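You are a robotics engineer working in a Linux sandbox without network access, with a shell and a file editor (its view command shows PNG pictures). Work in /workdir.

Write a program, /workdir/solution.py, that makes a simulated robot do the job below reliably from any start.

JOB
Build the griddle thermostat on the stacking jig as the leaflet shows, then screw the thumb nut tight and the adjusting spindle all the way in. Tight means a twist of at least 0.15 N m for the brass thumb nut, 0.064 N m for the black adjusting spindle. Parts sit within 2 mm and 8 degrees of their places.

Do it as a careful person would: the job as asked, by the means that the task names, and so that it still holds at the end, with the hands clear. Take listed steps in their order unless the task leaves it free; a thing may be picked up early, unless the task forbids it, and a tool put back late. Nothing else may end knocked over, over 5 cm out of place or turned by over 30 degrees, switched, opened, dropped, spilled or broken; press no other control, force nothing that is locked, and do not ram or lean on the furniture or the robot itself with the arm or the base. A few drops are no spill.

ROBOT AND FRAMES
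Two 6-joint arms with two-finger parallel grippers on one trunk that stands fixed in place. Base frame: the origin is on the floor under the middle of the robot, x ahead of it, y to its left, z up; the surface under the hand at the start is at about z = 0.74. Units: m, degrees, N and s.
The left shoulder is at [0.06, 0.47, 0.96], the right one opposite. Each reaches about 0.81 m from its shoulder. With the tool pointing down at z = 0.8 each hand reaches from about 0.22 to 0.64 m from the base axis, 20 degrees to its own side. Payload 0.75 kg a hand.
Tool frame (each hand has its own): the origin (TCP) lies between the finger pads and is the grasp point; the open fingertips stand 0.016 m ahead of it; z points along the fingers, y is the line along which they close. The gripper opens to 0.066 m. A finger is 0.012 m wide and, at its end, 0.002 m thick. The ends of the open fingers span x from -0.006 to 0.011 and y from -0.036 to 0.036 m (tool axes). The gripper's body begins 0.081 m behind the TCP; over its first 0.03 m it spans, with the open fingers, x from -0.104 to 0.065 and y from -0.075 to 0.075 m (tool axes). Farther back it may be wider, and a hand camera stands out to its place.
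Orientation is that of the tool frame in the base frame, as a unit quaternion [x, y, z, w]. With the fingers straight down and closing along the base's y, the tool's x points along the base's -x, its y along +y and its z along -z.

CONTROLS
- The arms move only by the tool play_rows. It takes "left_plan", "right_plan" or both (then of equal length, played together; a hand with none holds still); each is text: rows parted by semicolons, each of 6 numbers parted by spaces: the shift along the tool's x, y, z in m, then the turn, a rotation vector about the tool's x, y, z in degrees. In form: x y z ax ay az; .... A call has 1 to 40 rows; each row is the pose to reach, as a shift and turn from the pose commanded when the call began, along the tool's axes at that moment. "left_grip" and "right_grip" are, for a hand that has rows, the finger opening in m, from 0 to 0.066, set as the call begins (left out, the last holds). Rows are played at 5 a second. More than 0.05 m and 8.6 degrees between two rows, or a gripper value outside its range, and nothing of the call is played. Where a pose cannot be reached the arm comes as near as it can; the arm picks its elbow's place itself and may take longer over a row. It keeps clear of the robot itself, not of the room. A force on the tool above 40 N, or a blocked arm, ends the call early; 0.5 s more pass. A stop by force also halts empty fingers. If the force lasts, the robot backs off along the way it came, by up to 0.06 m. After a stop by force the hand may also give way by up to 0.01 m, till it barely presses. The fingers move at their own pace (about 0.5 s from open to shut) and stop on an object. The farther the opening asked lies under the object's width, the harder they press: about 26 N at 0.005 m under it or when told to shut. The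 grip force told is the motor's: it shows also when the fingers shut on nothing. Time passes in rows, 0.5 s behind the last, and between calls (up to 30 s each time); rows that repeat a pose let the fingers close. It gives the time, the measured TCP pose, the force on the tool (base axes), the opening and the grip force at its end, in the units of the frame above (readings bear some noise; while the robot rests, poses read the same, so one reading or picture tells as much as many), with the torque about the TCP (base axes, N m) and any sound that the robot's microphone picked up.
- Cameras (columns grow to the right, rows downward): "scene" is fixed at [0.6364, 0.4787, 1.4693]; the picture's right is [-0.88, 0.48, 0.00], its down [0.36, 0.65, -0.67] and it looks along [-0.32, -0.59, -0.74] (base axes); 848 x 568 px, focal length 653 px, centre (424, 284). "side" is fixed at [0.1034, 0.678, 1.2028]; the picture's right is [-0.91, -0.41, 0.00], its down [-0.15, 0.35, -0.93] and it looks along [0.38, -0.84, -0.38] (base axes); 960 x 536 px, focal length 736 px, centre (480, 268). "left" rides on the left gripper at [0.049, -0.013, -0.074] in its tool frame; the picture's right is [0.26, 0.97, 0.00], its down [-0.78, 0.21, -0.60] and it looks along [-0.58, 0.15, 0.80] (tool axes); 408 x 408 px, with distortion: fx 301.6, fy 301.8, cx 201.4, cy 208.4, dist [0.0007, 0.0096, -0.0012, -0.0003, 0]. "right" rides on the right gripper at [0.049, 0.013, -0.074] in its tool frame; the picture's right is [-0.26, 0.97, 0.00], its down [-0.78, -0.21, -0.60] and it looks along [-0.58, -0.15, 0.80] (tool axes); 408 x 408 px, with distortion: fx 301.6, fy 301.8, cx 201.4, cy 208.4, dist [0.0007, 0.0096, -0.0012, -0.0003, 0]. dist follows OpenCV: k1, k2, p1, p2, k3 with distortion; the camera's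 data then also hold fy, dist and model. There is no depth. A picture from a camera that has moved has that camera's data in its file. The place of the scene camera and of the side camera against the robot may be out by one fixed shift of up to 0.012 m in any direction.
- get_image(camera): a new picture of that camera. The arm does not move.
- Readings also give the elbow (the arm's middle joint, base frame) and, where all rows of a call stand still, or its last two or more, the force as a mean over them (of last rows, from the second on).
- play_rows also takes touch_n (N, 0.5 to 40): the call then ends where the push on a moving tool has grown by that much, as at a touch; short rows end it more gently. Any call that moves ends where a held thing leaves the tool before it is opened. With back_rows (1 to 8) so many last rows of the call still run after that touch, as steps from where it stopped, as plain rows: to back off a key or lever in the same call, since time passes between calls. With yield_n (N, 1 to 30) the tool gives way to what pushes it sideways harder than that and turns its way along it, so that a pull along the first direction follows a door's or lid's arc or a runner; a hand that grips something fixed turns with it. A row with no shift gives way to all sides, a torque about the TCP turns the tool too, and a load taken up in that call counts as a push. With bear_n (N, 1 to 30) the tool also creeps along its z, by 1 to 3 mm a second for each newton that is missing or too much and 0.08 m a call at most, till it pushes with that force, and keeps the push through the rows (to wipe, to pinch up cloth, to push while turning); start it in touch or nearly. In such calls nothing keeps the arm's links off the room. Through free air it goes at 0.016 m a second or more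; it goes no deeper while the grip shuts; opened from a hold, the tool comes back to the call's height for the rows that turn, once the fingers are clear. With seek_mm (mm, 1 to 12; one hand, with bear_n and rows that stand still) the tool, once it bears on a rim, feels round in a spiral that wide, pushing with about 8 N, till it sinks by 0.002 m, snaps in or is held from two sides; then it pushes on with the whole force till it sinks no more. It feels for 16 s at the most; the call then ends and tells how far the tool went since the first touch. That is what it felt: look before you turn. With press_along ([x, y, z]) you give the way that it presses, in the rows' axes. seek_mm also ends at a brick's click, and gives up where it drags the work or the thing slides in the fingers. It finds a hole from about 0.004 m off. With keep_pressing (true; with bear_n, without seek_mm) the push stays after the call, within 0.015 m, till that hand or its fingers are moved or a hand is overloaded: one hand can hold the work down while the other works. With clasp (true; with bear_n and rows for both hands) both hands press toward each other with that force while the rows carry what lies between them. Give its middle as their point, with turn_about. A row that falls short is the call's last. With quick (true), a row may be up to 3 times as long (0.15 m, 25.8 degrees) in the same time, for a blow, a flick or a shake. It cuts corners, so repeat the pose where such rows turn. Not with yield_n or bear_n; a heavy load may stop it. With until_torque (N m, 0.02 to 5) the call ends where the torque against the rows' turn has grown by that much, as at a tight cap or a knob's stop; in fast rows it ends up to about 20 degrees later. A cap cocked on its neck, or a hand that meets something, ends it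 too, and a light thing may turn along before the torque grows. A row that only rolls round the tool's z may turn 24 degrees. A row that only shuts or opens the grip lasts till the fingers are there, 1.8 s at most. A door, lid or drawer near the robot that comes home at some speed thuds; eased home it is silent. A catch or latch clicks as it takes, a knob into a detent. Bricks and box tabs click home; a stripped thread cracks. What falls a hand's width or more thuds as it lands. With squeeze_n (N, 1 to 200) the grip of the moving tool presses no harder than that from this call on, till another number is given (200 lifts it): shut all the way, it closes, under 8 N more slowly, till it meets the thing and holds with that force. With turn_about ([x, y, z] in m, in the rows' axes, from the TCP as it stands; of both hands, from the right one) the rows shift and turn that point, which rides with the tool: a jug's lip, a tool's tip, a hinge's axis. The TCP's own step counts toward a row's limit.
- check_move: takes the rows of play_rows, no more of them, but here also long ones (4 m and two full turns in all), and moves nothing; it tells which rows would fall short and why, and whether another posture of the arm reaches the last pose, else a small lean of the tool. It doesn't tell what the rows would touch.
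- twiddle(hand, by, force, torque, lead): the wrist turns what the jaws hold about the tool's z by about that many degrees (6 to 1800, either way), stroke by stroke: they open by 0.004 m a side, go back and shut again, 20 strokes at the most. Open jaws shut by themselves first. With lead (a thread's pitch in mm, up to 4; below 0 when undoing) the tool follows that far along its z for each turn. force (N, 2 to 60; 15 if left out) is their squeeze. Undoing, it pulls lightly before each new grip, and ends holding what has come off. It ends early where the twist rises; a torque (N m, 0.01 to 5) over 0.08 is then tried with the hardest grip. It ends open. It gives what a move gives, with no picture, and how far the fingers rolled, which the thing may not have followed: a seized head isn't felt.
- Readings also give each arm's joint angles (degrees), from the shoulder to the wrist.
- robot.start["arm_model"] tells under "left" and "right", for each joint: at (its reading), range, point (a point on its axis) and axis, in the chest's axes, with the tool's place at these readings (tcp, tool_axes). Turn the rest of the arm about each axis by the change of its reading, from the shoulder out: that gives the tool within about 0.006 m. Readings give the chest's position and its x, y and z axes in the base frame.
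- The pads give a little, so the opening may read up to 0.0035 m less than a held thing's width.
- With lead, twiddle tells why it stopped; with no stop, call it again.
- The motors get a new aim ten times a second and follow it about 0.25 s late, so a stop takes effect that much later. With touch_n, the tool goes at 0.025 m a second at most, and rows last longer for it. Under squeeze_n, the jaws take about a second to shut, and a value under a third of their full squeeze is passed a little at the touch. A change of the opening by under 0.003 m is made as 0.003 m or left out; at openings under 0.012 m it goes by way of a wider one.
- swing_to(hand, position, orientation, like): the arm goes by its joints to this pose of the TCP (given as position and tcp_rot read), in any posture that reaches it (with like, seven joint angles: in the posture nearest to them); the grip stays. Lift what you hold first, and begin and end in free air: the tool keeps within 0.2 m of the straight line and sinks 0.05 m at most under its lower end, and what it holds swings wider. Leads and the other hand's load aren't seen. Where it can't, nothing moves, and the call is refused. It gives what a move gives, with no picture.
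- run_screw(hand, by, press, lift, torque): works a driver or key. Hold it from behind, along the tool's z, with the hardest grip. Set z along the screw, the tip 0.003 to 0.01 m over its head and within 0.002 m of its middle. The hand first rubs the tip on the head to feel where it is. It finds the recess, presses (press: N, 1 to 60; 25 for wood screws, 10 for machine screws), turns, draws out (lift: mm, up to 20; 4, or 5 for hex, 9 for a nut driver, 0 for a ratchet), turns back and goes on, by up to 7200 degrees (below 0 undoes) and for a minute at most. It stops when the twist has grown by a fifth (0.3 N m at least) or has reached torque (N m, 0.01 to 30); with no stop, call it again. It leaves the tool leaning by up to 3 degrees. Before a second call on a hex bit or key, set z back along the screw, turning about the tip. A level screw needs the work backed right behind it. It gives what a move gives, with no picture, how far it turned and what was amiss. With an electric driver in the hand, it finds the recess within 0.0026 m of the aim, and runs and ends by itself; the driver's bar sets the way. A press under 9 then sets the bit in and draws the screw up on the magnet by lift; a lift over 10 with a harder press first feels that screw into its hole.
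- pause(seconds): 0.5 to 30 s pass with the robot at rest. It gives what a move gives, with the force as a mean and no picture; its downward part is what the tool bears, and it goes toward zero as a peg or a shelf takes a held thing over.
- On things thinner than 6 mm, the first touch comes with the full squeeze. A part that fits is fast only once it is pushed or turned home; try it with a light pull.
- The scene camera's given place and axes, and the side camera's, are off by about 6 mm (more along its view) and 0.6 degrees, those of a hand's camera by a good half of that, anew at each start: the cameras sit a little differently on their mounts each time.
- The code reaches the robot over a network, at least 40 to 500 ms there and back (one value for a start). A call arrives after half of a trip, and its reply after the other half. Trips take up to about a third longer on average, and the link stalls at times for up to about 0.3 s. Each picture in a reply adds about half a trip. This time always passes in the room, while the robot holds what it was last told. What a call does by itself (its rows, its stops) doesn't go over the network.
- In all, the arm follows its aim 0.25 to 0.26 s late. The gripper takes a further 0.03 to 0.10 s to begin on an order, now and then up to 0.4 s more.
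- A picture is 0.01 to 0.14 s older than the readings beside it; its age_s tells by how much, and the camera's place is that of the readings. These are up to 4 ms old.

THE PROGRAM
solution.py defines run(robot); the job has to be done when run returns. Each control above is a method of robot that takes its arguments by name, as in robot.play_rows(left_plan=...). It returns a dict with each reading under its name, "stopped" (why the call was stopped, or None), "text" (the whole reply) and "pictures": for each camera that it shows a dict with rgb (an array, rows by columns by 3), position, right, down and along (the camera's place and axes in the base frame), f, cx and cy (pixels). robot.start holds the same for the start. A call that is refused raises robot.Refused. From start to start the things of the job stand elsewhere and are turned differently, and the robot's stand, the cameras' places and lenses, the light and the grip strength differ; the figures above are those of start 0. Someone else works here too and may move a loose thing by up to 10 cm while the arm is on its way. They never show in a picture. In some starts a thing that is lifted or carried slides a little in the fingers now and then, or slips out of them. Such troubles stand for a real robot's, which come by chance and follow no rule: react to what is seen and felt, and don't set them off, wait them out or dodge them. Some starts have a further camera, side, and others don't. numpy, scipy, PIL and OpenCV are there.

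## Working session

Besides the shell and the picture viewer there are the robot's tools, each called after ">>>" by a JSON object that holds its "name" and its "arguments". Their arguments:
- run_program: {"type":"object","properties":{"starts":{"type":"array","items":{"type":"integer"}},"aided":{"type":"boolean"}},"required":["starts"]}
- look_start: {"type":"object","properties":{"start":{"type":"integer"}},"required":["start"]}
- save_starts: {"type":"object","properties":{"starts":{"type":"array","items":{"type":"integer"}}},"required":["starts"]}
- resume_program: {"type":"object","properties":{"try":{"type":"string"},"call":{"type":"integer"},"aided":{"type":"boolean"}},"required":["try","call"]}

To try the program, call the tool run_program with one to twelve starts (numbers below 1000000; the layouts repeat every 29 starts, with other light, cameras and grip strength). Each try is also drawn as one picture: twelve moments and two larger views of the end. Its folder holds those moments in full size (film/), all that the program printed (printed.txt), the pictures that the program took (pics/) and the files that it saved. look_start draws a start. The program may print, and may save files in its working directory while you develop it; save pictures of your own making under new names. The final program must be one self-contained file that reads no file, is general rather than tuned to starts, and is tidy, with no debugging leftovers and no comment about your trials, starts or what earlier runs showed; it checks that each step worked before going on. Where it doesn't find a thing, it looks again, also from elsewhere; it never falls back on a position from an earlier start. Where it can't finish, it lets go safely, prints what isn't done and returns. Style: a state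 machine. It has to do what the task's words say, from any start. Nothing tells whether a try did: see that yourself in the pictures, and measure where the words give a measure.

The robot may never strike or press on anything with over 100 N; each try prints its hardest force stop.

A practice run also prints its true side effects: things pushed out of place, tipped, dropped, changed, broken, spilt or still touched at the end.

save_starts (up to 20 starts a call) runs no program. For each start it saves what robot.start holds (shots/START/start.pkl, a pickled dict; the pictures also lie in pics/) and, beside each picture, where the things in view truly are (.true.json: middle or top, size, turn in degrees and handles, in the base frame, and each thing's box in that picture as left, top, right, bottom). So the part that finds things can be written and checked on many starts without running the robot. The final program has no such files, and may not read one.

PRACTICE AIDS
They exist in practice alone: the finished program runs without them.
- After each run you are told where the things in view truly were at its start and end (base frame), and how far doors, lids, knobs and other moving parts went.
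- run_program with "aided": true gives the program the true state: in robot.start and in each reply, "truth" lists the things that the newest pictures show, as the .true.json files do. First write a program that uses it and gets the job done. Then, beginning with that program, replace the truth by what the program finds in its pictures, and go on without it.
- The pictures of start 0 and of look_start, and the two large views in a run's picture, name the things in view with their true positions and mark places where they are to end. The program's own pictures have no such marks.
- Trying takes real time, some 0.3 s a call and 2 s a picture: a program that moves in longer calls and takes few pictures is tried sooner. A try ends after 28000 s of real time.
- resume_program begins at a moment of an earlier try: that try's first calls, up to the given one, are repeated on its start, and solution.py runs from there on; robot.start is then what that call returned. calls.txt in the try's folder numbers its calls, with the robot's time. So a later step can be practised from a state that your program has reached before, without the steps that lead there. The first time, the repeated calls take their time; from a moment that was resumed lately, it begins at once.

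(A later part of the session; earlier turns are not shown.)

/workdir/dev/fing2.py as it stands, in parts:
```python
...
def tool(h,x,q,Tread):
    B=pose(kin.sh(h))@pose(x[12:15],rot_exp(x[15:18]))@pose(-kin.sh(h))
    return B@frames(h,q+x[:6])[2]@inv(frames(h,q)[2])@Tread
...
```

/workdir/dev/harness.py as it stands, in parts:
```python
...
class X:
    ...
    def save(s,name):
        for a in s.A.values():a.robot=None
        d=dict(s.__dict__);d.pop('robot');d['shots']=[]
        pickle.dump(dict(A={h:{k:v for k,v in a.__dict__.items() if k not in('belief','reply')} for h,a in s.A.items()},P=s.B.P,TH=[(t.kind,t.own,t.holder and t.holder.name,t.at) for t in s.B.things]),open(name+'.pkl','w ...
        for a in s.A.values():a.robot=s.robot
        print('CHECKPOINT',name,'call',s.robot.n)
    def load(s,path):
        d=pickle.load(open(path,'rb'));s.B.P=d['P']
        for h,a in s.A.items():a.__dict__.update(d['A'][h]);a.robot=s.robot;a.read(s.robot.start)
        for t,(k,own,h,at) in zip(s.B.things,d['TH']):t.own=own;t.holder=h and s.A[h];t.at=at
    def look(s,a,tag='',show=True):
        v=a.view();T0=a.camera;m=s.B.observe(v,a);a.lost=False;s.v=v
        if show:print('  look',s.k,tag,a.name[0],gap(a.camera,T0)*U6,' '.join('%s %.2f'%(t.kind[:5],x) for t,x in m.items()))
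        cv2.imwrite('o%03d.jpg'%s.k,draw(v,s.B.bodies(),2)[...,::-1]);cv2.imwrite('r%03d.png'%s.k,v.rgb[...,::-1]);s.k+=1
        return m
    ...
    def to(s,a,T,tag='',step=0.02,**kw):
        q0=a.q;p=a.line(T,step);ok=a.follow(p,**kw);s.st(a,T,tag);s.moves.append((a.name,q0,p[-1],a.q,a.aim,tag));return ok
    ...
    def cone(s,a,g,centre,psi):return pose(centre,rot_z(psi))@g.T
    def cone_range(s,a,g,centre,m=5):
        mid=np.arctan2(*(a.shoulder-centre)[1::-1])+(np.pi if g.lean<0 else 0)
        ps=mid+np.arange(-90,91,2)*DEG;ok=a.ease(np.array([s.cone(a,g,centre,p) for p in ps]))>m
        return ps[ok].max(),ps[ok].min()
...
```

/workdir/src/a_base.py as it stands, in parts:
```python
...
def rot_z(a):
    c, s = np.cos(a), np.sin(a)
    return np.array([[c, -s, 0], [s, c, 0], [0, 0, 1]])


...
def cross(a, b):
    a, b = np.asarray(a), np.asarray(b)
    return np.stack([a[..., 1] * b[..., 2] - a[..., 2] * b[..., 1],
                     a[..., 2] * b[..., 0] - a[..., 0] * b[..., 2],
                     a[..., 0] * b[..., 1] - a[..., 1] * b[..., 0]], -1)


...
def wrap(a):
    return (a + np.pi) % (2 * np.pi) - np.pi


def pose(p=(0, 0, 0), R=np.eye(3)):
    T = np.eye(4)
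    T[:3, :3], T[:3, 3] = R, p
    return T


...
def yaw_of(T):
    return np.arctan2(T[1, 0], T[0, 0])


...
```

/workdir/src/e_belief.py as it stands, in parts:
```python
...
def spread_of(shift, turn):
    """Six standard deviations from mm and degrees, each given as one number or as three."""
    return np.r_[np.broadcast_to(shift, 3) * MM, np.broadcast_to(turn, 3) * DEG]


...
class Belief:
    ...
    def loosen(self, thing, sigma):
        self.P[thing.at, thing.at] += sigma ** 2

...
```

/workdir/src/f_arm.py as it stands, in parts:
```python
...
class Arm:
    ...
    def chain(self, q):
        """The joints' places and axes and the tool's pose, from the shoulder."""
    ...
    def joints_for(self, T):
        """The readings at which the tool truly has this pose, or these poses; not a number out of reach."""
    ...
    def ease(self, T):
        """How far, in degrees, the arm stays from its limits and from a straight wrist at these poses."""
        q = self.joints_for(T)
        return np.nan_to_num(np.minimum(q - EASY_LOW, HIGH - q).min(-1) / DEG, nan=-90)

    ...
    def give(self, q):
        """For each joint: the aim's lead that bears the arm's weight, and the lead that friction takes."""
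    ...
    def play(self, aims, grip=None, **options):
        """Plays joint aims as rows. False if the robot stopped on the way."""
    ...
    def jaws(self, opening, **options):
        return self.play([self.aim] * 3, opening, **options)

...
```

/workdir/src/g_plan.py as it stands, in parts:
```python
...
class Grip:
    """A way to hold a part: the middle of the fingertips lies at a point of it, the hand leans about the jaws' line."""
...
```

View /workdir/start0/pics/000_scene.png

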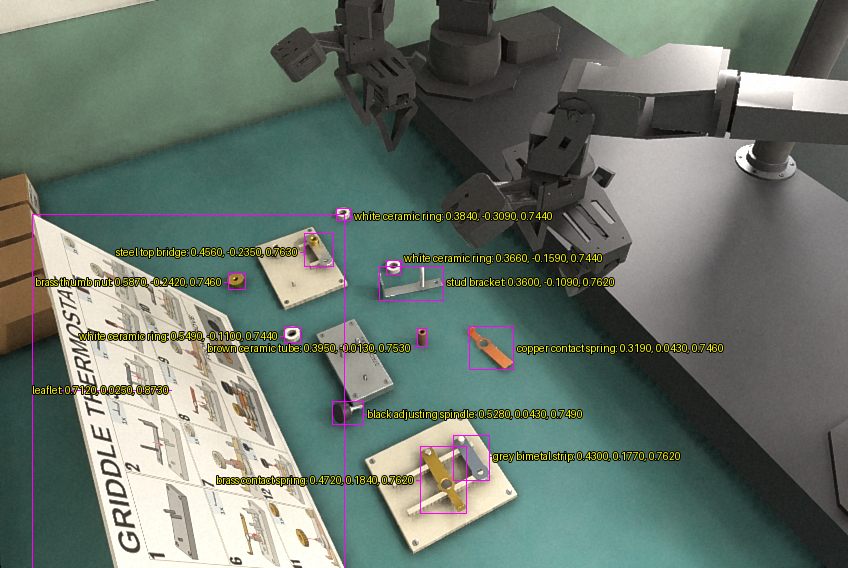

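```bash
cd /workdir && cut -c1-260 runs/018_start0/printed.txt | tail -60; ls runs/018_start0 runs/018_start0/film | head -60; tail -5 runs/018_start0/calls.txt | cut -c1-400
```

```text
   best right phi 60 ease 21.4 [25.14 34.24  4.83]
   pre n 310 err [-1.53 -0.65  0.05 -0.07  0.01  0.07] F [-2.6, -1.2, -0.2] op 32.9 gf 0.2 
  look 0 pre r [ 0.07 -0.16  0.21 -0.02 -0.02 -0.01] nut 0.74
   pre n 312 err [-1.7  -0.05 -0.61 -0.03  0.35 -0.1 ] F [-3.4, -0.7, -0.1] op 32.9 gf 0.0 
  look 1 pre r [ 0.45 -0.05  0.12  0.01 -0.01 -0.03] tray 0.94 nut 0.75
   near n 314 err [ 0.06  0.56  0.79  0.11 -0.02  0.16] F [-1.1, 0.0, -0.1] op 32.9 gf 0.0 
   at n 315 err [-0.47 -0.38 -3.09 -0.12  0.21 -0.09] F [1.3, 0.0, -1.5] op 32.9 gf 0.1 
   at n 316 err [ 0.11 -0.18 -0.44 -0.25 -0.05  0.49] F [0.3, -0.6, -1.6] op 32.9 gf 0.0 
   closed n 317 err [-0.39 -0.47 -1.09 -0.25  0.16  0.2 ] F [-1.3, -1.4, 0.1] op 22.8 gf 25.9 
   lift n 318 err [-0.47  0.21 -1.43  0.07  0.07  0.08] F [6.1, 3.7, -2.1] op 22.8 gf 26.2 
  look 2 held r [ 0.06  0.01  0.01  0.   -0.01 -0.01] tray 0.96 nut 0.70
   in hand moved [ 0.16 -0.15  0.28  0.59 -0.26 -0.09] vs plan [-0.83 -0.13 -0.54  0.52 -0.51  0.15]
88.83874542953981 2.838745429539801
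   hover n 322 err [-0.17  0.    3.75  0.03 -0.01  0.43] F [-8.6, -7.5, -0.5] op 22.8 gf 26.3 
  look 3 hover r [ 1.59 -0.63  0.26  0.02 -0.04  0.09] jig 0.83 rack 0.75 brack 0.58 bimet 0.58 ring 0.27 brass 0.78 ring 0.23 coppe 0.56 ring 0.37 bridg 0.41 nut 0.74 spind 0.52
[ 1.43 -0.69 24.01] 0.5964769805897526
   hover n 324 err [-0.33 -0.64 -4.02 -0.19  0.25  0.05] F [7.4, 6.0, -1.1] op 22.8 gf 25.9 
  look 4 hover r [-0.66 -0.14 -0.03 -0.03  0.04  0.02] jig 0.70 rack 0.78 brack 0.76 bimet 0.49 ring 0.31 brass 0.77 ring 0.29 coppe 0.84 ring 0.38 bridg 0.60 nut 0.77 spind 0.37
[-1.16 -0.83  3.91] 0.1827212689706044
   near n 326 err [-0.    0.87  4.42  0.03 -0.08  0.22] F [-9.1, -7.8, -0.1] op 22.8 gf 25.8 
  look 5 near r [-0.   -0.2  -0.1  -0.03  0.03  0.01] jig 0.80 rack 0.75 brack 0.60 bimet 0.48 ring 0.29 brass 0.60 ring 0.18 coppe 0.50 ring 0.37 bridg 0.48 nut 0.78 spind 0.39
       miss [0.36 1.47] h 7.3
       miss [0.16 0.31] h 8.2
ENTER [-0.07  0.11 -1.58] [-8.7, -6.8, 2.8]
  look 6 on r [ 0.   -0.14  0.06 -0.02 -0.01 -0.  ] jig 0.84 rack 0.78 bimet 0.49 ring 0.31 brass 0.55 ring 0.32 coppe 0.44 ring 0.40 bridg 0.54 nut 0.78 spind 0.43
CHECKPOINT on call 330
    stroke n 331 off [ 0.73 -0.02 -1.25] psi err -0.07 tilt 0.1 F [-8.1, -11.4, -1.1] M [0.08, -0.01, 0.13] op 22.8 
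    stroke n 333 off [ 0.67 -0.31  0.15] psi err 0.04 tilt 0.2 F [-5.9, -6.2, -1.1] M [0.04, -0.07, 0.0] op 30.7 
  look 7  r [ 1.77 -0.33  0.59 -0.06 -0.04  0.07] jig 0.82 rack 0.78 bimet 0.58 ring 0.52 brass 0.45 ring 0.24 coppe 0.47 ring 0.30 bridg 0.19 nut 0.79 spind 0.52
NUT [-0.3  -0.48 -5.36] 0.2540129434697445 [([0.492, -0.009, 0.798], -59.0, 0)]
    stroke n 336 off [3.58 0.93 7.69] psi err 0.02 tilt 1.1 F [-6.6, -9.7, 4.3] M [0.01, -0.11, 0.12] op 21.8 
    stroke n 338 off [-0.15 -0.47  0.28] psi err 0.09 tilt 0.3 F [-5.7, -3.4, 0.1] M [0.01, -0.04, 0.0] op 31.0 
  look 8  r [ 1.55 -0.43  0.7  -0.02 -0.05  0.12] jig 0.80 rack 0.78 bimet 0.64 ring 0.47 brass 0.61 ring 0.53 coppe 0.32 ring 0.45 bridg 0.19 nut 0.78 spind 0.53
NUT [-0.24  0.19 -5.88] 0.44336134745534267 [([0.492, -0.009, 0.798], -142.0, 0)]
    stroke n 341 off [2.15 1.02 5.42] psi err 0.14 tilt 0.7 F [-6.9, -10.6, 3.5] M [0.01, -0.01, 0.14] op 22.8 
    stroke n 343 off [0.88 0.08 3.8 ] psi err 0.13 tilt 0.3 F [-7.5, -6.9, 0.2] M [0.05, -0.07, 0.05] op 31.0 
  look 9  r [ 0.65 -0.54 -0.03 -0.08 -0.04  0.03] jig 0.81 rack 0.77 bimet 0.68 ring 0.36 brass 0.26 ring 0.34 coppe 0.70 ring 0.50 bridg 0.19 nut 0.79 spind 0.49
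NUT [-0.36  0.19 -5.92] 0.5447533586467003 [([0.492, -0.009, 0.798], 132.0, 0)]
    stroke n 346 off [2.84 0.99 6.68] psi err -0.01 tilt 1.0 F [-5.4, -8.0, 4.5] M [-0.07, -0.02, 0.08] op 22.1 
    stroke n 348 off [ 1.7  -0.34  5.06] psi err 0.28 tilt 0.5 F [0.7, 0.0, 0.3] M [-0.04, -0.01, 0.05] op 31.0 
  look 10  r [ 0.42 -0.41  0.25 -0.06 -0.    0.06] jig 0.83 rack 0.78 bimet 0.21 ring 0.18 brass 0.57 ring 0.54 coppe 0.56 ring 0.48 bridg 0.23 nut 0.81 spind 0.51
NUT [-0.23  0.15 -6.23] 0.3871752970502977 [([0.492, -0.009, 0.798], 40.0, 0)]
    stroke n 351 off [ 9.84 -3.09 12.02] psi err -0.49 tilt 1.4 F [-0.6, -3.7, 6.8] M [-0.07, 0.1, 0.09] op 0.0 
    stroke n 353 off [1.85 0.55 5.72] psi err 0.03 tilt 0.6 F [2.1, 1.3, 0.8] M [-0.1, 0.04, 0.03] op 31.0 
  look 11  r [ 0.47 -0.18  0.02 -0.03 -0.01  0.04] jig 0.84 rack 0.79 bimet 0.46 ring 0.45 brass 0.34 ring 0.57 coppe 0.57 ring 0.53 bridg 0.31 nut 0.80 spind 0.50
NUT [-0.38 -0.07 -6.71] 0.2600045128254116 [([0.492, -0.009, 0.797], -15.0, 0)]
    stroke n 356 off [2.43 0.78 6.05] psi err -0.16 tilt 0.9 F [-8.2, -10.1, 4.0] M [-0.01, -0.01, 0.11] op 22.1 
    stroke n 358 off [ 0.65 -0.02  0.76] psi err 0.25 tilt 0.1 F [3.8, 3.8, -0.1] M [-0.08, 0.02, 0.0] op 31.2 
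  look 12  r [ 0.69 -0.28  0.24 -0.02 -0.03  0.06] jig 0.83 rack 0.78 bimet 0.33 ring 0.19 brass 0.63 ring 0.27 coppe 0.41 ring 0.44 bridg 0.17 nut 0.79 spind 0.50
NUT [-0.14  0.19 -6.68] 0.33736728649413217 [([0.492, -0.009, 0.797], -104.0, 0)]
    stroke n 361 off [0.91 0.77 3.87] psi err -0.03 tilt 0.6 F [-7.9, -10.8, 2.4] M [0.08, -0.05, 0.12] op 22.8 
    stroke n 363 off [ 0.58 -1.39  0.66] psi err 0.20 tilt 0.3 F [-6.5, -5.6, 0.0] M [0.01, -0.06, 0.06] op 30.7 
  look 13  r [ 0.75 -0.28  0.24 -0.05 -0.06  0.04] jig 0.81 rack 0.79 bimet 0.60 ring 0.34 brass 0.35 ring 0.36 coppe 0.68 ring 0.25 bridg 0.24 nut 0.81 spind 0.53
NUT [-0.34  0.18 -6.85] 0.5061177194842937 [([0.492, -0.009, 0.797], 171.0, 0)]
    stroke n 366 off [0.01 0.63 3.62] psi err 0.17 tilt 0.5 F [-3.2, -5.6, 2.8] M [-0.13, 0.02, 0.1] op 22.6 
    stroke n 368 off [0.56 0.99 4.58] psi err 0.28 tilt 0.2 F [-9.2, -7.6, -0.6] M [0.02, -0.02, 0.01] op 31.4 
  look 14  r [ 0.73 -0.48  0.17 -0.05 -0.08  0.01] jig 0.80 rack 0.78 bimet 0.30 ring 0.35 brass 0.56 ring 0.29 coppe 0.61 ring 0.49 bridg 0.28 nut 0.81 spind 0.50
NUT [-0.19  0.17 -7.08] 0.5220663059573027 [([0.492, -0.009, 0.797], 82.0, 0)]
CHECKPOINT turned call 371
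runs/018_start0:
calls.txt
film
film.png
o000.jpg
o001.jpg
o002.jpg
o003.jpg
o004.jpg
o005.jpg
o006.jpg
o007.jpg
o008.jpg
o009.jpg
o010.jpg
o011.jpg
o012.jpg
o013.jpg
o014.jpg
on.pkl
pics
printed.txt
r000.png
r001.png
r002.png
r003.png
r004.png
r005.png
r006.png
r007.png
r008.png
r009.png
r010.png
r011.png
r012.png
r013.png
r014.png
solution.py
turned.pkl

runs/018_start0/film:
00_377s.png
01_398s.png
02_420s.png
03_443s.png
04_468s.png
05_493s.png
06_548s.png
07_581s.png
08_612s.png
09_646s.png
10_681s.png
11_684s.png
367 676.5 s play_rows
368 680.7 s play_rows
369 680.8 s get_image
370 682.6 s play_rows
371 684.2 s play_rows
```

```bash
cd /workdir && cat dev/sid.py dev/sid2.py; python3 -c "
import pickle
d=pickle.load(open('shots/0/start.pkl','rb'))
print(d.keys()); print(d['text']); import json; print(d['arm_model'])
"
```

```text
from kf import *
R=[pickle.load(open('/workdir/runs/011_start%d/log.pkl'%s,'rb')) for s in(0,1,2)]
def rd(h,o):return np.radians(np.delete(o[h+'_joint angles'],2)),pose(o[h+'_position'],Rotation.from_quat(o[h+'_tcp_rot']).as_matrix()),np.array(o[h+'_elbow'])
for rec in R:
  for hh in('left','right'):
    E=[];A=[];b=[]
    for h,qc,o in rec:
        if h!=hh:continue
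        q,T,e=rd(h,o);O,Ax,F=frames(h,q);E.append(np.r_[gap(T,F)*[1e3,1e3,1e3,57.3,57.3,57.3],(e-O[2])*1e3])
        A.append(np.c_[np.eye(3),unit(O[2]-O[0]),unit(O[4]-O[2]),F[:3,:3],cross(Ax[1],O[2]-O[0])]);b.append((T[:3,3]-F[:3,3])*1e3)
    E=np.array(E);print(hh,E.mean(0),E.std(0),np.linalg.lstsq(np.concatenate(A),np.concatenate(b),rcond=None)[0])
def fuse(h,o):
    q,T,e=rd(h,o);O,Ax,F=frames(h,q);J=np.c_[cross(Ax,F[:3,3]-O),Ax].T;Je=cross(Ax,O[2]-O).T*[1,1,0,0,0,0]
    w=np.array([1/(.07*MM)]*3+[1/(.04*DEG)]*3)
    A=np.r_[J*w[:,None],Je/(.07*MM),np.eye(6)/(.03*DEG)];b=np.r_[gap(T,F)*w,(e-O[2])/(.07*MM),np.zeros(6)]
    return q+np.linalg.lstsq(A,b,rcond=None)[0]
D=[]
for si,rec in enumerate(R):
    for i in range(1,len(rec)):
        h,qc,o=rec[i]
        if rec[i-1][0]!=h:continue
        q0,q1=fuse(h,rec[i-1][2]),fuse(h,o)
        if np.abs(qc-q0).max()>0.15:continue
        D.append((si,h=='left',(qc-q0)/DEG,(qc-q1)/DEG,(q1-q0)/DEG,torque(h,q0),o['t']-rec[i-1][2]['t'],q0))
pickle.dump(D,open('sid.pkl','wb'))
S,Hh,U,Rm_,DQ,TAU,DT,Q=[np.array(c) for c in zip(*D)]
ims=[]
for j in range(6):
    ims.append(plot([(DQ[S==s,j].clip(-1.5,1.5),Rm_[S==s,j]) for s in range(3)],'j%d  cmd-q1 vs dq'%j,w=600,h=400,line=False))
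for j in(0,1,2,3,4,5):
    m=np.abs(DQ[:,j])>0.15
    ims.append(plot([(TAU[m&(S==s),j if j not in(0,5) else 1],Rm_[m&(S==s),j]) for s in range(3)],'j%d  cmd-q1 vs tau'%j,w=600,h=400,line=False))
grid(ims,3,'../v/a.png')
from kf import *
exec(open('sid.py').read().split('for rec in R:')[0].split('\n',1)[1]);exec('def fuse'+open('sid.py').read().split('def fuse')[1].split('D=[]')[0])
D=[]
for si,rec in enumerate(R):
    for i in range(1,len(rec)):
        h,qc,o=rec[i]
        if rec[i-1][0]!=h:continue
        q0,q1=fuse(h,rec[i-1][2]),fuse(h,o)
        if np.abs(qc-q0).max()>0.15 or q0[4]<0.5:continue
        D.append((si,i,(qc-rec[i-1][1])/DEG,(qc-q1)/DEG,(q1-q0)/DEG,torque(h,q0),q0,np.r_[o[h+'_ft_force'],o[h+'_torque']]))
S,I,ST,E,DQ,TAU,Q,F=[np.array(c) for c in zip(*D)]
res=np.full(E.shape,np.nan)
for j in range(6):
    m=np.abs(DQ[:,j])>0.12;sg=np.sign(DQ[:,j])
    A=np.c_[np.ones(len(E)),TAU[:,j],sg,sg*np.abs(TAU[:,j if j else 1])]
    x=np.linalg.lstsq(A[m],E[m,j],rcond=None)[0];r=E[:,j]-A@x;res[m,j]=r[m]
    A2=np.c_[A,ST,DQ[:,j]];x2=np.linalg.lstsq(A2[m],E[m,j],rcond=None)[0]
    print(j,m.sum(),x,'sd %.3f'%r[m].std(),'with steps',x2[4:],'sd %.3f'%(E[:,j]-A2@x2)[m].std(),np.percentile(r[m],[0,5,25,75,95,100]))
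for a in range(6):print([('%.2f'%np.corrcoef(res[m,a],res[m,b])[0,1]) for b in range(6) for m in[~np.isnan(res[:,a]+res[:,b])]])
for i in range(3,16):
    for s in range(3):
        k=np.flatnonzero((S==s)&(I==i))
        if len(k):print(i,s,ST[k[0]],E[k[0]],DQ[k[0]])
dict_keys(['stopped', 'text', 't', 'left_position', 'left_tcp_rot', 'left_ft_force', 'left_torque', 'left_opening', 'left_gripper_force', 'left_joint angles', 'left_elbow', 'right_position', 'right_tcp_rot', 'right_ft_force', 'right_torque', 'right_opening', 'right_gripper_force', 'right_joint angles', 'right_elbow', 'chest position', 'chest axes', 'pictures', 'arm_model'])
t: 0.0
left_position: [0.326, 0.1358, 0.994]
left_tcp_rot: [0.002, 1.0, 0.009, -0.008]
left_ft_force: [-0.4, 0.5, 0.0]
left_torque: [0.05, 0.01, -0.06]
left_opening: 0.066
left_gripper_force: 0.1
left_joint angles: [51.4, 14.9, 0.0, 83.0, 0.1, 83.5, 51.2]
left_elbow: [0.1439, 0.3651, 1.2351]
right_position: [0.3766, -0.1788, 0.992]
right_tcp_rot: [-0.003, 1.0, -0.007, -0.008]
right_ft_force: [0.0, 0.3, -0.7]
right_torque: [-0.01, -0.03, 0.0]
right_opening: 0.066
right_gripper_force: 0.1
right_joint angles: [42.6, 15.5, 0.0, 82.5, 0.0, 83.3, 42.3]
right_elbow: [0.1608, -0.377, 1.2329]
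chest position: [-0.0001, -0.0003, 0.9601]
chest axes: [[1.0, -0.0002, 0.0], [0.0002, 1.0, 0.0], [0.0, 0.0, 1.0]]
{'left': {'at': [51.44, 14.86, 0.0, 82.96, 0.1, 83.51, 51.22], 'range': [[-175.0, 175.0], [-104.0, 70.0], [0.0, 0.0], [2.0, 178.0], [-175.0, 175.0], [-105.0, 126.0], [-175.0, 175.0]], 'point': [[0.06, 0.47, -0.048], [0.06, 0.47, 0.0], [0.06, 0.47, 0.0], [0.1438, 0.3648, 0.2747], [0.2673, 0.2099, 0.2475], [0.3291, 0.1324, 0.2339], [0.3274, 0.1342, 0.1292]], 'axis': [[0.0, 0.0, -1.0], [0.782, 0.6233, 0.0], [0.0, 0.0, 0.0], [0.782, 0.6233, 0.0], [-0.6175, 0.7747, 0.136], [0.7819, 0.6235, -0.0016], [0.0157, -0.0171, 0.9997]], 'slides': [False, False, False, False, False, False, False], 'tcp': [0.326, 0.1358, 0.0342], 'tool_axes': [[-0.9999, 0.0028, 0.015], [0.003, 0.9999, 0.017], [-0.0149, 0.0171, -0.9997]]}, 'right': {'at': [42.63, 15.49, 0.0, 82.47, 0.01, 83.27, 42.32], 'range': [[-175.0, 175.0], [-104.0, 70.0], [0.0, 0.0], [2.0, 178.0], [-175.0, 175.0], [-105.0, 126.0], [-175.0, 175.0]], 'point': [[0.06, -0.47, -0.0481], [0.06, -0.47, 0.0], [0.06, -0.47, 0.0], [0.1612, -0.3769, 0.2732], [0.3069, -0.2427, 0.2455], [0.3798, -0.1756, 0.2316], [0.3781, -0.1771, 0.1269]], 'axis': [[0.0, 0.0, 1.0], [-0.6773, 0.7357, 0.0], [0.0, 0.0, 0.0], [-0.6773, 0.7357, 0.0], [0.7286, 0.6708, -0.1386], [-0.6773, 0.7357, 0.0002], [-0.016, -0.0144, -0.9998]], 'slides': [False, False, False, False, False, False, False], 'tcp': [0.3766, -0.1785, 0.0319], 'tool_axes': [[-0.9999, -0.0046, 0.0153], [-0.0048, 0.9999, -0.0144], [-0.0152, -0.0144, -0.9998]]}}
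```

```bash
cd /workdir && cat > dev/t9.py <<'E'
from lib import *
class R:start=pickle.load(open('/workdir/shots/0/start.pkl','rb'))
a=Arm(R,'right')
for c in((.492,-.008,.79),(.492,-.052,.81),(.542,-.008,.79),(.592,-.008,.79),(.492,-.108,.79),(.492,-.208,.79)):
  c=np.array(c)
  for lean in(0,-10,-20,-25,-30,-35,-40,-45,-50):
    g=Grip((0,0,5),0,lean,23.6);mid=np.arctan2(*(a.shoulder-c)[1::-1])+np.pi
    ps=mid+np.arange(-170,171,2)*DEG;T=np.array([pose(c,rot_z(p))@g.T for p in ps]);e=a.ease(T)
    print(c,lean,[int((e>m).sum()*2) for m in(7,12,17,22)],a.joints_for(T[85])/DEG)
E
cd dev && python3 t9.py
```

```text
[ 0.49 -0.01  0.79] 0 [0, 0, 0, 0] [46.89   nan   nan   nan   nan   nan]
[ 0.49 -0.01  0.79] -10 [0, 0, 0, 0] [46.88 66.41 26.85  0.01 76.75 -0.04]
[ 0.49 -0.01  0.79] -20 [102, 74, 0, 0] [46.88 53.33 54.55  0.02 52.12 -0.05]
[ 0.49 -0.01  0.79] -25 [114, 94, 62, 0] [46.88 49.77 62.97  0.03 42.26 -0.06]
[ 0.49 -0.01  0.79] -30 [122, 104, 78, 30] [46.88 47.09 70.02  0.04 32.89 -0.07]
[ 0.49 -0.01  0.79] -35 [126, 110, 72, 16] [46.88 45.14 76.05  0.06 23.81 -0.09]
[ 0.49 -0.01  0.79] -40 [124, 84, 50, 12] [46.88 43.81 81.27  0.12 14.91 -0.15]
[ 0.49 -0.01  0.79] -45 [100, 72, 46, 8] [46.87 43.08 85.76  0.31  6.16 -0.34]
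[ 0.49 -0.01  0.79] -50 [96, 72, 40, 8] [  46.87   42.91   89.57  179.13    2.47 -179.17]
[ 0.49 -0.05  0.81] 0 [0, 0, 0, 0] [44.02   nan   nan   nan   nan   nan]
[ 0.49 -0.05  0.81] -10 [152, 116, 34, 0] [44.02 52.53 50.34  0.01 67.13 -0.04]
[ 0.49 -0.05  0.81] -20 [162, 142, 114, 74] [44.01 44.42 67.78  0.02 47.8  -0.05]
[ 0.49 -0.05  0.81] -25 [162, 146, 122, 94] [44.01 41.58 74.66  0.03 38.77 -0.06]
[ 0.49 -0.05  0.81] -30 [160, 146, 126, 96] [44.01 39.35 80.72  0.05 29.92 -0.08]
[ 0.49 -0.05  0.81] -35 [158, 146, 102, 60] [44.01 37.7  86.11  0.08 21.19 -0.11]
[ 0.49 -0.05  0.81] -40 [138, 112, 80, 52] [44.01 36.6  90.88  0.15 12.51 -0.18]
[ 0.49 -0.05  0.81] -45 [124, 104, 76, 48] [44.01 36.04 95.08  0.53  3.88 -0.57]
[ 0.49 -0.05  0.81] -50 [120, 100, 72, 46] [  44.     36.01   98.71  179.51    4.72 -179.55]
[ 0.54 -0.01  0.79] 0 [0, 0, 0, 0] [43.75   nan   nan   nan   nan   nan]
[ 0.54 -0.01  0.79] -10 [0, 0, 0, 0] [43.75   nan   nan   nan   nan   nan]
[ 0.54 -0.01  0.79] -20 [0, 0, 0, 0] [43.75 66.   29.42  0.01 64.58 -0.04]
[ 0.54 -0.01  0.79] -25 [54, 0, 0, 0] [43.75 59.04 44.64  0.02 51.33 -0.05]
[ 0.54 -0.01  0.79] -30 [76, 50, 0, 0] [43.75 54.88 54.57  0.03 40.55 -0.06]
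[ 0.54 -0.01  0.79] -35 [88, 66, 28, 0] [43.74 52.02 62.31  0.05 30.67 -0.07]
[ 0.54 -0.01  0.79] -40 [94, 78, 20, 0] [43.74 50.06 68.66  0.08 21.29 -0.1 ]
[ 0.54 -0.01  0.79] -45 [80, 52, 14, 0] [43.74 48.82 73.95  0.15 12.23 -0.18]
[ 0.54 -0.01  0.79] -50 [72, 44, 12, 0] [43.74 48.23 78.35  0.58  3.42 -0.61]
[ 0.59 -0.01  0.79] 0 [0, 0, 0, 0] [40.94   nan   nan   nan   nan   nan]
[ 0.59 -0.01  0.79] -10 [0, 0, 0, 0] [40.94   nan   nan   nan   nan   nan]
[ 0.59 -0.01  0.79] -20 [0, 0, 0, 0] [40.94   nan   nan   nan   nan   nan]
[ 0.59 -0.01  0.79] -25 [0, 0, 0, 0] [40.93   nan   nan   nan   nan   nan]
[ 0.59 -0.01  0.79] -30 [0, 0, 0, 0] [40.93 68.62 27.1   0.02 54.28 -0.05]
[ 0.59 -0.01  0.79] -35 [22, 0, 0, 0] [40.93 61.99 42.34  0.03 40.67 -0.06]
[ 0.59 -0.01  0.79] -40 [50, 0, 0, 0] [40.93 58.42 51.76  0.05 29.82 -0.08]
[ 0.59 -0.01  0.79] -45 [62, 30, 0, 0] [40.93 56.21 58.83  0.09 19.96 -0.11]
[ 0.59 -0.01  0.79] -50 [48, 12, 0, 0] [40.93 54.93 64.39  0.18 10.67 -0.2 ]
[ 0.49 -0.11  0.79] 0 [338, 326, 158, 0] [39.92 53.76 51.34  0.   74.9  -0.04]
[ 0.49 -0.11  0.79] -10 [294, 236, 176, 102] [39.92 45.15 68.62  0.01 56.23 -0.05]
[ 0.49 -0.11  0.79] -20 [220, 196, 168, 134] [39.92 39.28 81.89  0.03 38.83 -0.06]
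[ 0.49 -0.11  0.79] -25 [206, 188, 164, 134] [39.91 37.15 87.57  0.04 30.28 -0.08]
[ 0.49 -0.11  0.79] -30 [198, 182, 130, 84] [39.91 35.52 92.73  0.07 21.75 -0.11]
[ 0.49 -0.11  0.79] -35 [174, 140, 108, 72] [39.91 34.4  97.38  0.13 13.21 -0.17]
[ 0.49 -0.11  0.79] -40 [152, 128, 96, 64] [ 39.91  33.8  101.55   0.42   4.65  -0.46]
[ 0.49 -0.11  0.79] -45 [148, 120, 92, 60] [  39.91   33.72  105.22  179.43    3.94 -179.47]
[ 0.49 -0.11  0.79] -50 [152, 124, 96, 64] [  39.9    34.17  108.38  179.8    12.55 -179.84]
[ 0.49 -0.21  0.79] 0 [338, 326, 318, 306] [31.19 40.87 76.25  0.   62.87 -0.05]
[ 0.49 -0.21  0.79] -10 [334, 322, 310, 298] [31.19 34.72 88.5   0.01 46.79 -0.06]
[ 0.49 -0.21  0.79] -20 [330, 320, 278, 230] [31.18 30.18 99.17  0.04 30.65 -0.08]
[ 0.49 -0.21  0.79] -25 [326, 282, 216, 158] [ 31.18  28.56 103.97   0.06  22.47  -0.11]
[ 0.49 -0.21  0.79] -30 [264, 220, 174, 132] [ 31.18  27.39 108.43   0.12  14.17  -0.16]
[ 0.49 -0.21  0.79] -35 [220, 188, 154, 116] [ 31.18  26.72 112.53   0.34   5.75  -0.39]
[ 0.49 -0.21  0.79] -40 [204, 176, 142, 108] [  31.17   26.57  116.24  179.18    2.81 -179.23]
[ 0.49 -0.21  0.79] -45 [204, 172, 136, 104] [  31.17   26.97  119.53  179.77   11.5  -179.82]
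[ 0.49 -0.21  0.79] -50 [204, 180, 148, 106] [  31.17   27.94  122.36  179.85   20.3  -179.9 ]
```

```bash
cd /workdir && cat >> dev/harness.py <<'E'
    def tau(s,a):
        o=a.reply;pl,ax,T=a.chain(a.q);J=np.c_[cross(ax,T[:3,3]-pl),ax];return J@np.r_[o[a.name+'_ft_force'],o[a.name+'_torque']]
    def sweep(s,a,g,centre,p0,p1,grip,wait,step=6,**kw):
        n=int(abs(p1-p0)/(step*DEG))+1
        path=a.joints_for(np.array([s.cone(a,g,centre,p) for p in np.linspace(p0,p1,n+1)[1:]]))
        aims,last=[a.aim]*wait,a.q
        for q in path:
            sag,fr=a.give(q);aims.append(q+sag+fr*np.clip((q-last)/(0.04*DEG),-1,1));last=q
        ok=a.play(aims+[aims[-1]],grip,**kw)
        T=a.tool@inv(g.T);o=a.reply
        print('    sweep n',s.robot.n,'off',(T[:3,3]-centre)*1e3,'psi err %.2f'%(wrap(yaw_of(T)-p1)/DEG),'F',o[a.name+'_ft_force'],'Mz',o[a.name+'_torque'][2],'tau',s.tau(a)[3:],'lag6 %.2f'%((aims[-1]-a.q)[5]/DEG),'op %.1f'%(a.opening*1e3),o[a.name+'_gripper_force'],[l for l in o['text'].split('\n') if ':' not in l or l.split(':')[0].split('_')[0].split(' ')[0] not in('t','left','right','chest')] or '')
        return ok
E
cat > solution.py <<'E'
import sys
sys.path.insert(0,'/workdir/dev')
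from harness import *
def run(robot):
    x=X(robot);x.load('/workdir/runs/018_start0/turned.pkl');x.robot.n=371;TH=x.TH
    a=x.A['right'];th=TH['nut'][0];br=TH['bracket'][0];g=Grip((0,0,5.5),0,-28,23.6)
    top=lambda:br.T[:3,3]*[1,1,0]+UP*(x.jig.T[2,3]+0.044)
    p0,p1=x.cone_range(a,g,top(),11);print(p0/DEG,p1/DEG)
    z=th.T[2,3];c=lambda:np.r_[top()[:2],z]
    x.to(a,x.cone(a,g,c()+UP*0.01,(p0+p1)/2),grip=0.032);x.look(a)
    x.sweep(a,g,c(),(p0+p1)/2,p0,0.032,0)
    for i in range(22):
        ok=x.sweep(a,g,c()-UP*0.002,p0,p1,0,4,until_torque=0.2)
        if not ok:x.save('tight');break
        x.sweep(a,g,c(),p1,p0,0.032,3)
        x.B.loosen(th,spread_of((.1,.1,.5),(.3,.3,.01)));x.look(a,show=False);z=th.T[2,3]
        print('NUT',(th.T[:3,3]-top())*1e3,[(t['centre'][2],t['yaw']) for t in x.robot.last.get('truth',[]) if 'nut' in t['name']]);x.save('st%d'%i)
    a.jaws(0.032)
E
```

```text
(no output)
```

>>> {"name": "resume_program", "arguments": {"try": "018_start0", "call": 371, "aided": true}}

```text
start 0: the program ran to its end; ended at 878 s after 54 calls; force stops 0; side effects: none; picture: runs/019_start0/film.png
truly, at the start (base frame, m): stud bracket middle [0.36, -0.109, 0.762], turned -14.0 degrees; grey bimetal strip middle [0.43, 0.177, 0.762], turned -90.0 degrees; brown ceramic tube middle [0.395, -0.013, 0.753], turned -175.0 degrees; white ceramic ring middle [0.549, -0.11, 0.744], turned 30.0 degrees; brass contact spring middle [0.472, 0.184, 0.762], turned -90.0 degrees; white ceramic ring middle [0.366, -0.159, 0.744], turned 169.0 degrees; copper contact spring middle [0.319, 0.043, 0.746], turned 100.0 degrees; white ceramic ring middle [0.384, -0.309, 0.744], turned -8.0 degrees; steel top bridge middle [0.456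, -0.235, 0.763], turned -88.0 degrees; brass thumb nut middle [0.587, -0.242, 0.746], turned -34.0 degrees; black adjusting spindle middle [0.528, 0.043, 0.749], turned 97.0 degrees; leaflet middle [0.712, 0.025, 0.873], turned -89.0 degrees
truly, at the end (base frame, m): stud bracket middle [0.493, -0.025, 0.776], turned -90.0 degrees; grey bimetal strip middle [0.492, -0.029, 0.761], turned -91.0 degrees; white ceramic ring middle [0.492, -0.009, 0.762], turned 53.0 degrees; brass contact spring middle [0.492, -0.016, 0.771], turned -90.0 degrees; white ceramic ring middle [0.492, -0.009, 0.771], turned -110.0 degrees; copper contact spring middle [0.492, -0.02, 0.778], turned -92.0 degrees; white ceramic ring middle [0.492, -0.009, 0.78], turned -172.0 degrees; steel top bridge middle [0.492, -0.036, 0.789], turned -90.0 degrees; brass thumb nut middle [0.492, -0.009, 0.792], turned -35.0 degrees; black adjusting spindle middle [0.528, 0.043, 0.749], turned 97.0 degrees; leaflet middle [0.712, 0.025, 0.873], turned -89.0 degrees
 -10.4, 2.7] Mz 0.08 tau [ 0.04  2.3  -0.03] lag6 0.44 op 22.8 26.1 
    sweep n 403 off [ 0.1  -0.64  0.04] psi err 0.03 F [-10.5, -7.2, 1.5] Mz -0.1 tau [-0.01  2.39  0.07] lag6 -0.24 op 31.9 0.0 
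NUT [ 0.2   0.13 -9.64] [(0.794, -129.0)]
CHECKPOINT st9 call 404
    sweep n 405 off [2.28 0.83 3.2 ] psi err -0.14 F [-7.0, -9.9, 2.9] Mz 0.08 tau [-0.    2.14 -0.02] lag6 0.47 op 22.1 26.2 
    sweep n 406 off [ 0.26 -0.11  0.53] psi err 0.02 F [-9.5, -7.2, 0.9] Mz -0.09 tau [-0.11  2.24  0.07] lag6 -0.43 op 32.2 0.1 
NUT [ 0.21  0.13 -9.79] [(0.794, 140.0)]
CHECKPOINT st10 call 407
    sweep n 408 off [0.56 0.89 2.53] psi err -0.07 F [-7.7, -10.0, 2.2] Mz 0.1 tau [ 0.14  2.27 -0.05] lag6 0.14 op 22.8 26.9 
    sweep n 409 off [ 0.53 -0.16  0.12] psi err -0.10 F [-8.1, -6.1, 1.0] Mz -0.11 tau [-0.09  1.89  0.08] lag6 -0.63 op 31.7 0.1 
NUT [  0.2    0.11 -10.11] [(0.794, 45.0)]
CHECKPOINT st11 call 410
    sweep n 411 off [1.5  0.82 2.7 ] psi err 0.05 F [-7.0, -10.2, 2.3] Mz 0.14 tau [-0.12  2.23 -0.11] lag6 0.19 op 22.8 26.0 
    sweep n 412 off [ 0.49 -0.47  0.21] psi err -0.14 F [-9.7, -7.0, 1.5] Mz -0.09 tau [-0.02  2.25  0.07] lag6 -0.46 op 32.6 0.1 
NUT [  0.19   0.09 -10.39] [(0.793, -48.0)]
CHECKPOINT st12 call 413
    sweep n 414 off [1.91 0.63 2.75] psi err -0.11 F [-6.5, -10.5, 2.4] Mz 0.13 tau [-0.12  2.26 -0.09] lag6 0.40 op 22.1 26.0 
    sweep n 415 off [ 0.13 -0.1  -0.44] psi err 0.16 F [-10.0, -8.3, 1.2] Mz -0.06 tau [-0.28  2.37 -0.  ] lag6 -0.36 op 32.2 0.0 
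NUT [  0.09   0.13 -10.82] [(0.793, -143.0)]
CHECKPOINT st13 call 416
    sweep n 417 off [1.57 0.49 2.86] psi err 0.41 F [-6.2, -9.8, 1.3] Mz 0.15 tau [-0.15  2.19 -0.16] lag6 0.68 op 22.8 25.7 
    sweep n 418 off [ 1.2  -0.47  0.18] psi err 0.09 F [-9.8, -6.8, 1.4] Mz -0.09 tau [-0.05  2.26  0.06] lag6 -0.42 op 31.9 0.0 
NUT [  0.23   0.14 -10.91] [(0.793, 122.0)]
CHECKPOINT st14 call 419
    sweep n 420 off [2.09 0.38 2.92] psi err 0.35 F [-6.6, -8.8, 1.8] Mz 0.21 tau [-0.1   2.03 -0.23] lag6 0.51 op 22.1 26.4 
    sweep n 421 off [ 0.36 -1.04  0.09] psi err -0.12 F [-11.0, -6.3, 2.6] Mz -0.1 tau [0.21 2.37 0.07] lag6 -0.42 op 32.2 0.1 
NUT [  0.3    0.11 -11.07] [(0.793, 35.0)]
CHECKPOINT st15 call 422
right arm stopped: stopped in row 21 (right hand): the torque grew by the amount asked; the commanded pose is now the measured one
    sweep n 424 off [2.38 0.72 2.21] psi err 2.30 F [-0.7, -0.8, -0.5] Mz 0.1 tau [ 0.15  0.05 -0.01] lag6 2.66 op 22.1 25.6 
CHECKPOINT tight call 424
```

```bash
cd /workdir && cut -c1-220 runs/019_start0/printed.txt | head -50; python3 -c "
import cv2,numpy as np
ims=[cv2.imread('runs/019_start0/o%03d.jpg'%k) for k in (1,16)]
cv2.imwrite('v/a.png',np.hstack(ims))"
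```

```text
92.8608338241792 -1.1391661758208111
    n 372 err [-1.18  1.24  0.4   0.03 -0.13  0.14] F [0.9, 1.2, -0.9] op 31.2 gf 0.1 
  look 0  r [-0.01  0.37  0.33  0.05  0.03  0.11] jig 0.67 rack 0.83 brack 0.38 bimet 0.48 ring 0.69 brass 0.60 ring 0.39 coppe 0.58 ring 0.53 bridg 0.58 nut 0.75 spind 0.69
    sweep n 374 off [ 0.42 -0.87 -0.33] psi err 0.01 F [-9.2, -7.1, 0.9] Mz -0.06 tau [-0.15  2.18  0.03] lag6 -0.24 op 31.2 0.1 
    sweep n 375 off [0.   0.83 2.  ] psi err 0.47 F [-5.3, -8.7, 2.2] Mz 0.12 tau [-0.22  1.91 -0.13] lag6 0.46 op 22.1 25.4 
    sweep n 376 off [ 0.35 -0.31  0.11] psi err 0.04 F [-9.9, -7.0, 1.8] Mz -0.11 tau [0.03 2.26 0.09] lag6 -0.40 op 32.2 0.0 
NUT [-0.1   0.11 -7.32] [(0.796, -5.0)]
CHECKPOINT st0 call 377
    sweep n 378 off [0.96 0.85 2.51] psi err -0.13 F [-5.8, -9.2, 2.4] Mz 0.11 tau [-0.07  1.91 -0.04] lag6 0.40 op 22.6 26.0 
    sweep n 379 off [0.29 0.1  0.42] psi err 0.26 F [-9.8, -7.7, 1.1] Mz -0.09 tau [-0.16  2.31  0.05] lag6 -0.38 op 32.6 0.1 
NUT [ 0.03  0.14 -7.64] [(0.796, -100.0)]
CHECKPOINT st1 call 380
    sweep n 381 off [1.48 0.58 2.98] psi err -0.05 F [-6.7, -10.2, 2.4] Mz 0.13 tau [-0.11  2.26 -0.12] lag6 0.14 op 22.8 26.0 
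    sweep n 382 off [ 0.5  -0.73 -0.19] psi err 0.24 F [-9.4, -7.3, 1.8] Mz -0.09 tau [-0.1   2.23  0.07] lag6 -0.17 op 31.7 0.0 
NUT [ 0.15  0.13 -7.75] [(0.796, 166.0)]
CHECKPOINT st2 call 383
    sweep n 384 off [1.01 0.49 2.2 ] psi err 0.28 F [-5.5, -8.7, 2.6] Mz 0.12 tau [-0.24  1.89 -0.12] lag6 0.50 op 22.1 26.0 
    sweep n 385 off [ 1.16 -0.76  0.72] psi err 0.05 F [-9.5, -6.8, 0.9] Mz -0.12 tau [-0.1   2.17  0.08] lag6 0.01 op 31.9 0.1 
NUT [ 0.13  0.11 -8.05] [(0.796, 72.0)]
CHECKPOINT st3 call 386
    sweep n 387 off [1.57 0.85 3.17] psi err -0.00 F [-8.1, -10.6, 3.0] Mz 0.11 tau [ 0.03  2.38 -0.06] lag6 0.57 op 22.8 25.5 
    sweep n 388 off [ 1.04 -0.99  0.25] psi err 0.13 F [-9.9, -6.6, 1.4] Mz -0.06 tau [0.02 2.25 0.03] lag6 -0.23 op 31.9 0.1 
NUT [ 0.23  0.12 -8.32] [(0.795, -23.0)]
CHECKPOINT st4 call 389
    sweep n 390 off [1.23 0.6  3.02] psi err 0.21 F [-6.5, -9.6, 2.7] Mz 0.09 tau [-0.2   2.23 -0.14] lag6 0.21 op 22.1 25.8 
    sweep n 391 off [ 0.53 -1.21 -0.71] psi err 0.28 F [-10.2, -7.7, 1.9] Mz -0.08 tau [-0.05  2.38  0.06] lag6 0.07 op 32.2 0.1 
NUT [ 0.17  0.11 -8.61] [(0.795, -112.0)]
CHECKPOINT st5 call 392
    sweep n 393 off [0.53 0.93 1.62] psi err -0.18 F [-6.9, -10.3, 2.3] Mz 0.1 tau [-0.    2.23 -0.04] lag6 0.01 op 22.6 26.4 
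    sweep n 394 off [ 0.15 -1.31  0.71] psi err -0.15 F [-10.0, -8.1, 1.2] Mz -0.09 tau [-0.18  2.37  0.05] lag6 -0.28 op 32.6 0.1 
NUT [ 0.19  0.11 -8.84] [(0.795, 152.0)]
CHECKPOINT st6 call 395
    sweep n 396 off [1.88 0.76 3.54] psi err 0.04 F [-6.3, -9.8, 1.4] Mz 0.12 tau [-0.09  2.18 -0.11] lag6 0.28 op 22.8 26.5 
    sweep n 397 off [ 0.04 -0.72 -0.26] psi err -0.03 F [-10.2, -6.9, 1.0] Mz -0.1 tau [0.01 2.33 0.08] lag6 -0.26 op 31.7 0.0 
NUT [ 0.2   0.11 -9.04] [(0.795, 59.0)]
CHECKPOINT st7 call 398
    sweep n 399 off [0.68 0.65 1.85] psi err 0.20 F [-6.4, -10.2, 1.5] Mz 0.11 tau [-0.13  2.28 -0.11] lag6 0.58 op 22.1 25.5 
    sweep n 400 off [ 0.51 -0.93 -0.08] psi err -0.13 F [-10.1, -7.4, 0.8] Mz -0.09 tau [-0.13  2.34  0.05] lag6 -0.40 op 32.2 0.0 
NUT [ 0.23  0.1  -9.25] [(0.794, -35.0)]
CHECKPOINT st8 call 401
    sweep n 402 off [1.03 1.04 2.78] psi err -0.01 F [-7.4, -10.4, 2.7] Mz 0.08 tau [ 0.04  2.3  -0.03] lag6 0.44 op 22.8 26.1 
    sweep n 403 off [ 0.1  -0.64  0.04] psi err 0.03 F [-10.5, -7.2, 1.5] Mz -0.1 tau [-0.01  2.39  0.07] lag6 -0.24 op 31.9 0.0 
NUT [ 0.2   0.13 -9.64] [(0.794, -129.0)]
CHECKPOINT st9 call 404
    sweep n 405 off [2.28 0.83 3.2 ] psi err -0.14 F [-7.0, -9.9, 2.9] Mz 0.08 tau [-0.    2.14 -0.02] lag6 0.47 op 22.1 26.2 
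    sweep n 406 off [ 0.26 -0.11  0.53] psi err 0.02 F [-9.5, -7.2, 0.9] Mz -0.09 tau [-0.11  2.24  0.07] lag6 -0.43 op 32.2 0.1 
NUT [ 0.21  0.13 -9.79] [(0.794, 140.0)]
CHECKPOINT st10 call 407
    sweep n 408 off [0.56 0.89 2.53] psi err -0.07 F [-7.7, -10.0, 2.2] Mz 0.1 tau [ 0.14  2.27 -0.05] lag6 0.14 op 22.8 26.9 
    sweep n 409 off [ 0.53 -0.16  0.12] psi err -0.10 F [-8.1, -6.1, 1.0] Mz -0.11 tau [-0.09  1.89  0.08] lag6 -0.63 op 31.7 0.1 
```

View /workdir/v/a.png

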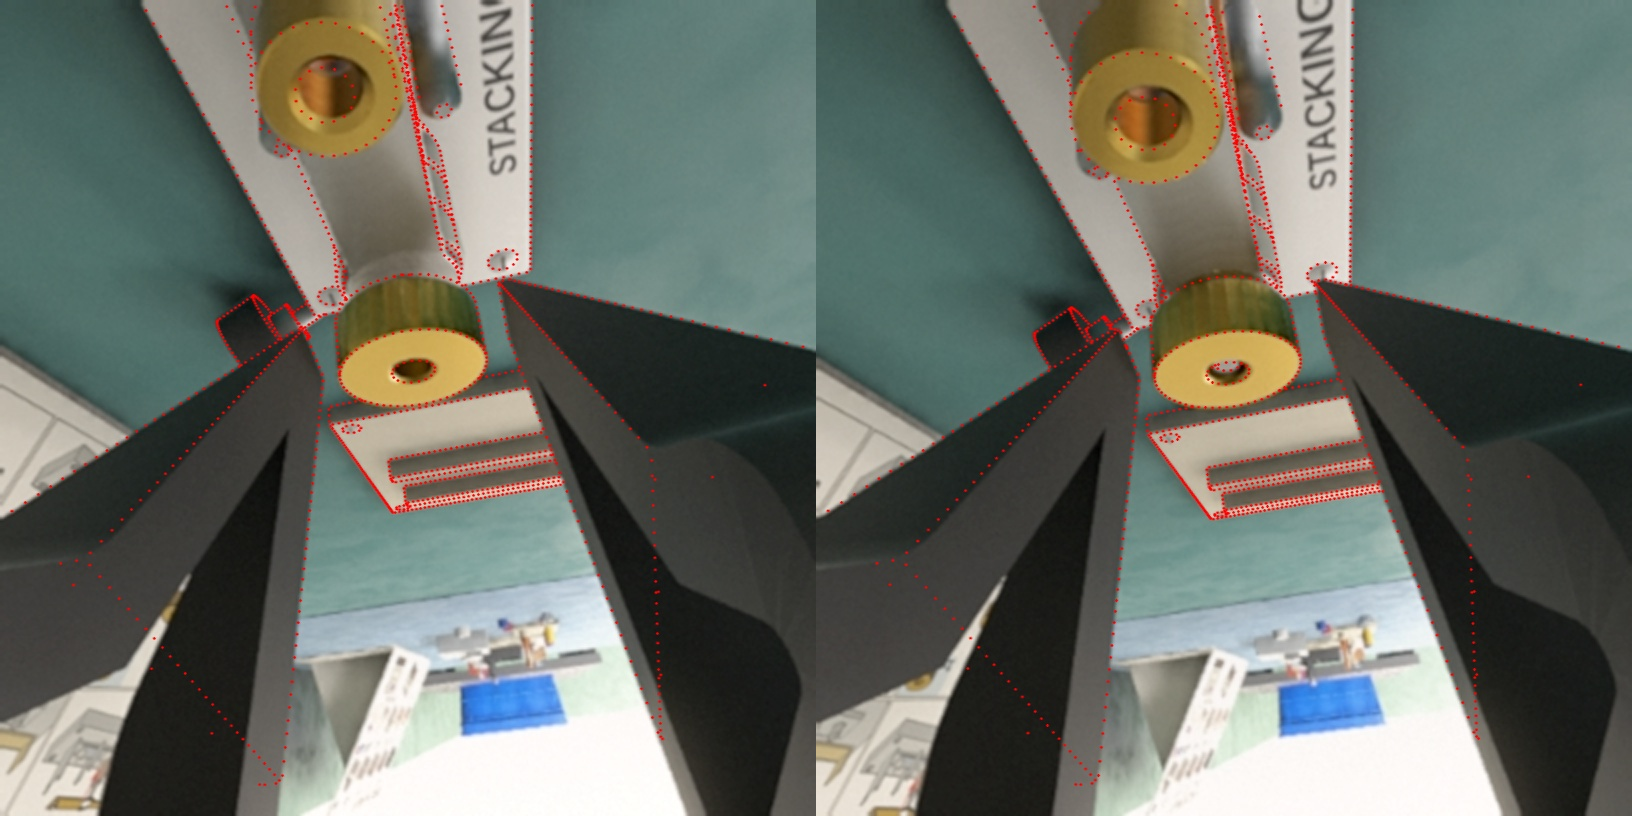

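```bash
cd /workdir
cat > solution.py <<'E'
import sys
sys.path.insert(0,'/workdir/dev')
from harness import *
def run(robot):
    x=X(robot);x.load('/workdir/runs/019_start0/st13.pkl');x.robot.n=416;TH=x.TH
    a=x.A['right'];th=TH['nut'][0];br=TH['bracket'][0];g=Grip((0,0,5.5),0,-28,23.6)
    top=lambda:br.T[:3,3]*[1,1,0]+UP*(x.jig.T[2,3]+0.044)
    p0,p1=x.cone_range(a,g,top(),11);print(p0/DEG,p1/DEG)
    z=th.T[2,3];c=lambda:np.r_[top()[:2],z]
    def tr():
        o=x.robot.get_image(camera='right');return [(t['name'][:8],t['centre'][2],t['yaw']) for t in o.get('truth',[]) if 'nut' in t['name'] or 'brack' in t['name']]
    for i in range(8):
        ps=np.linspace(p0,p1,4)
        for k in range(3):
            x.sweep(a,g,c()-UP*0.002,ps[k],ps[k+1],0,4*(k==0));print('        ',tr())
        x.sweep(a,g,c(),p1,p0,0.032,3)
        x.B.loosen(th,spread_of((.1,.1,.5),(.3,.3,.01)));x.look(a,show=False);z=th.T[2,3]
        print('NUT',(th.T[:3,3]-top())*1e3,[(t['centre'][2],t['yaw']) for t in x.robot.last.get('truth',[]) if 'nut' in t['name']]);x.save('st%d'%i)
    print(x.robot.last['truth'][0])
E
```

```text
(no output)
```

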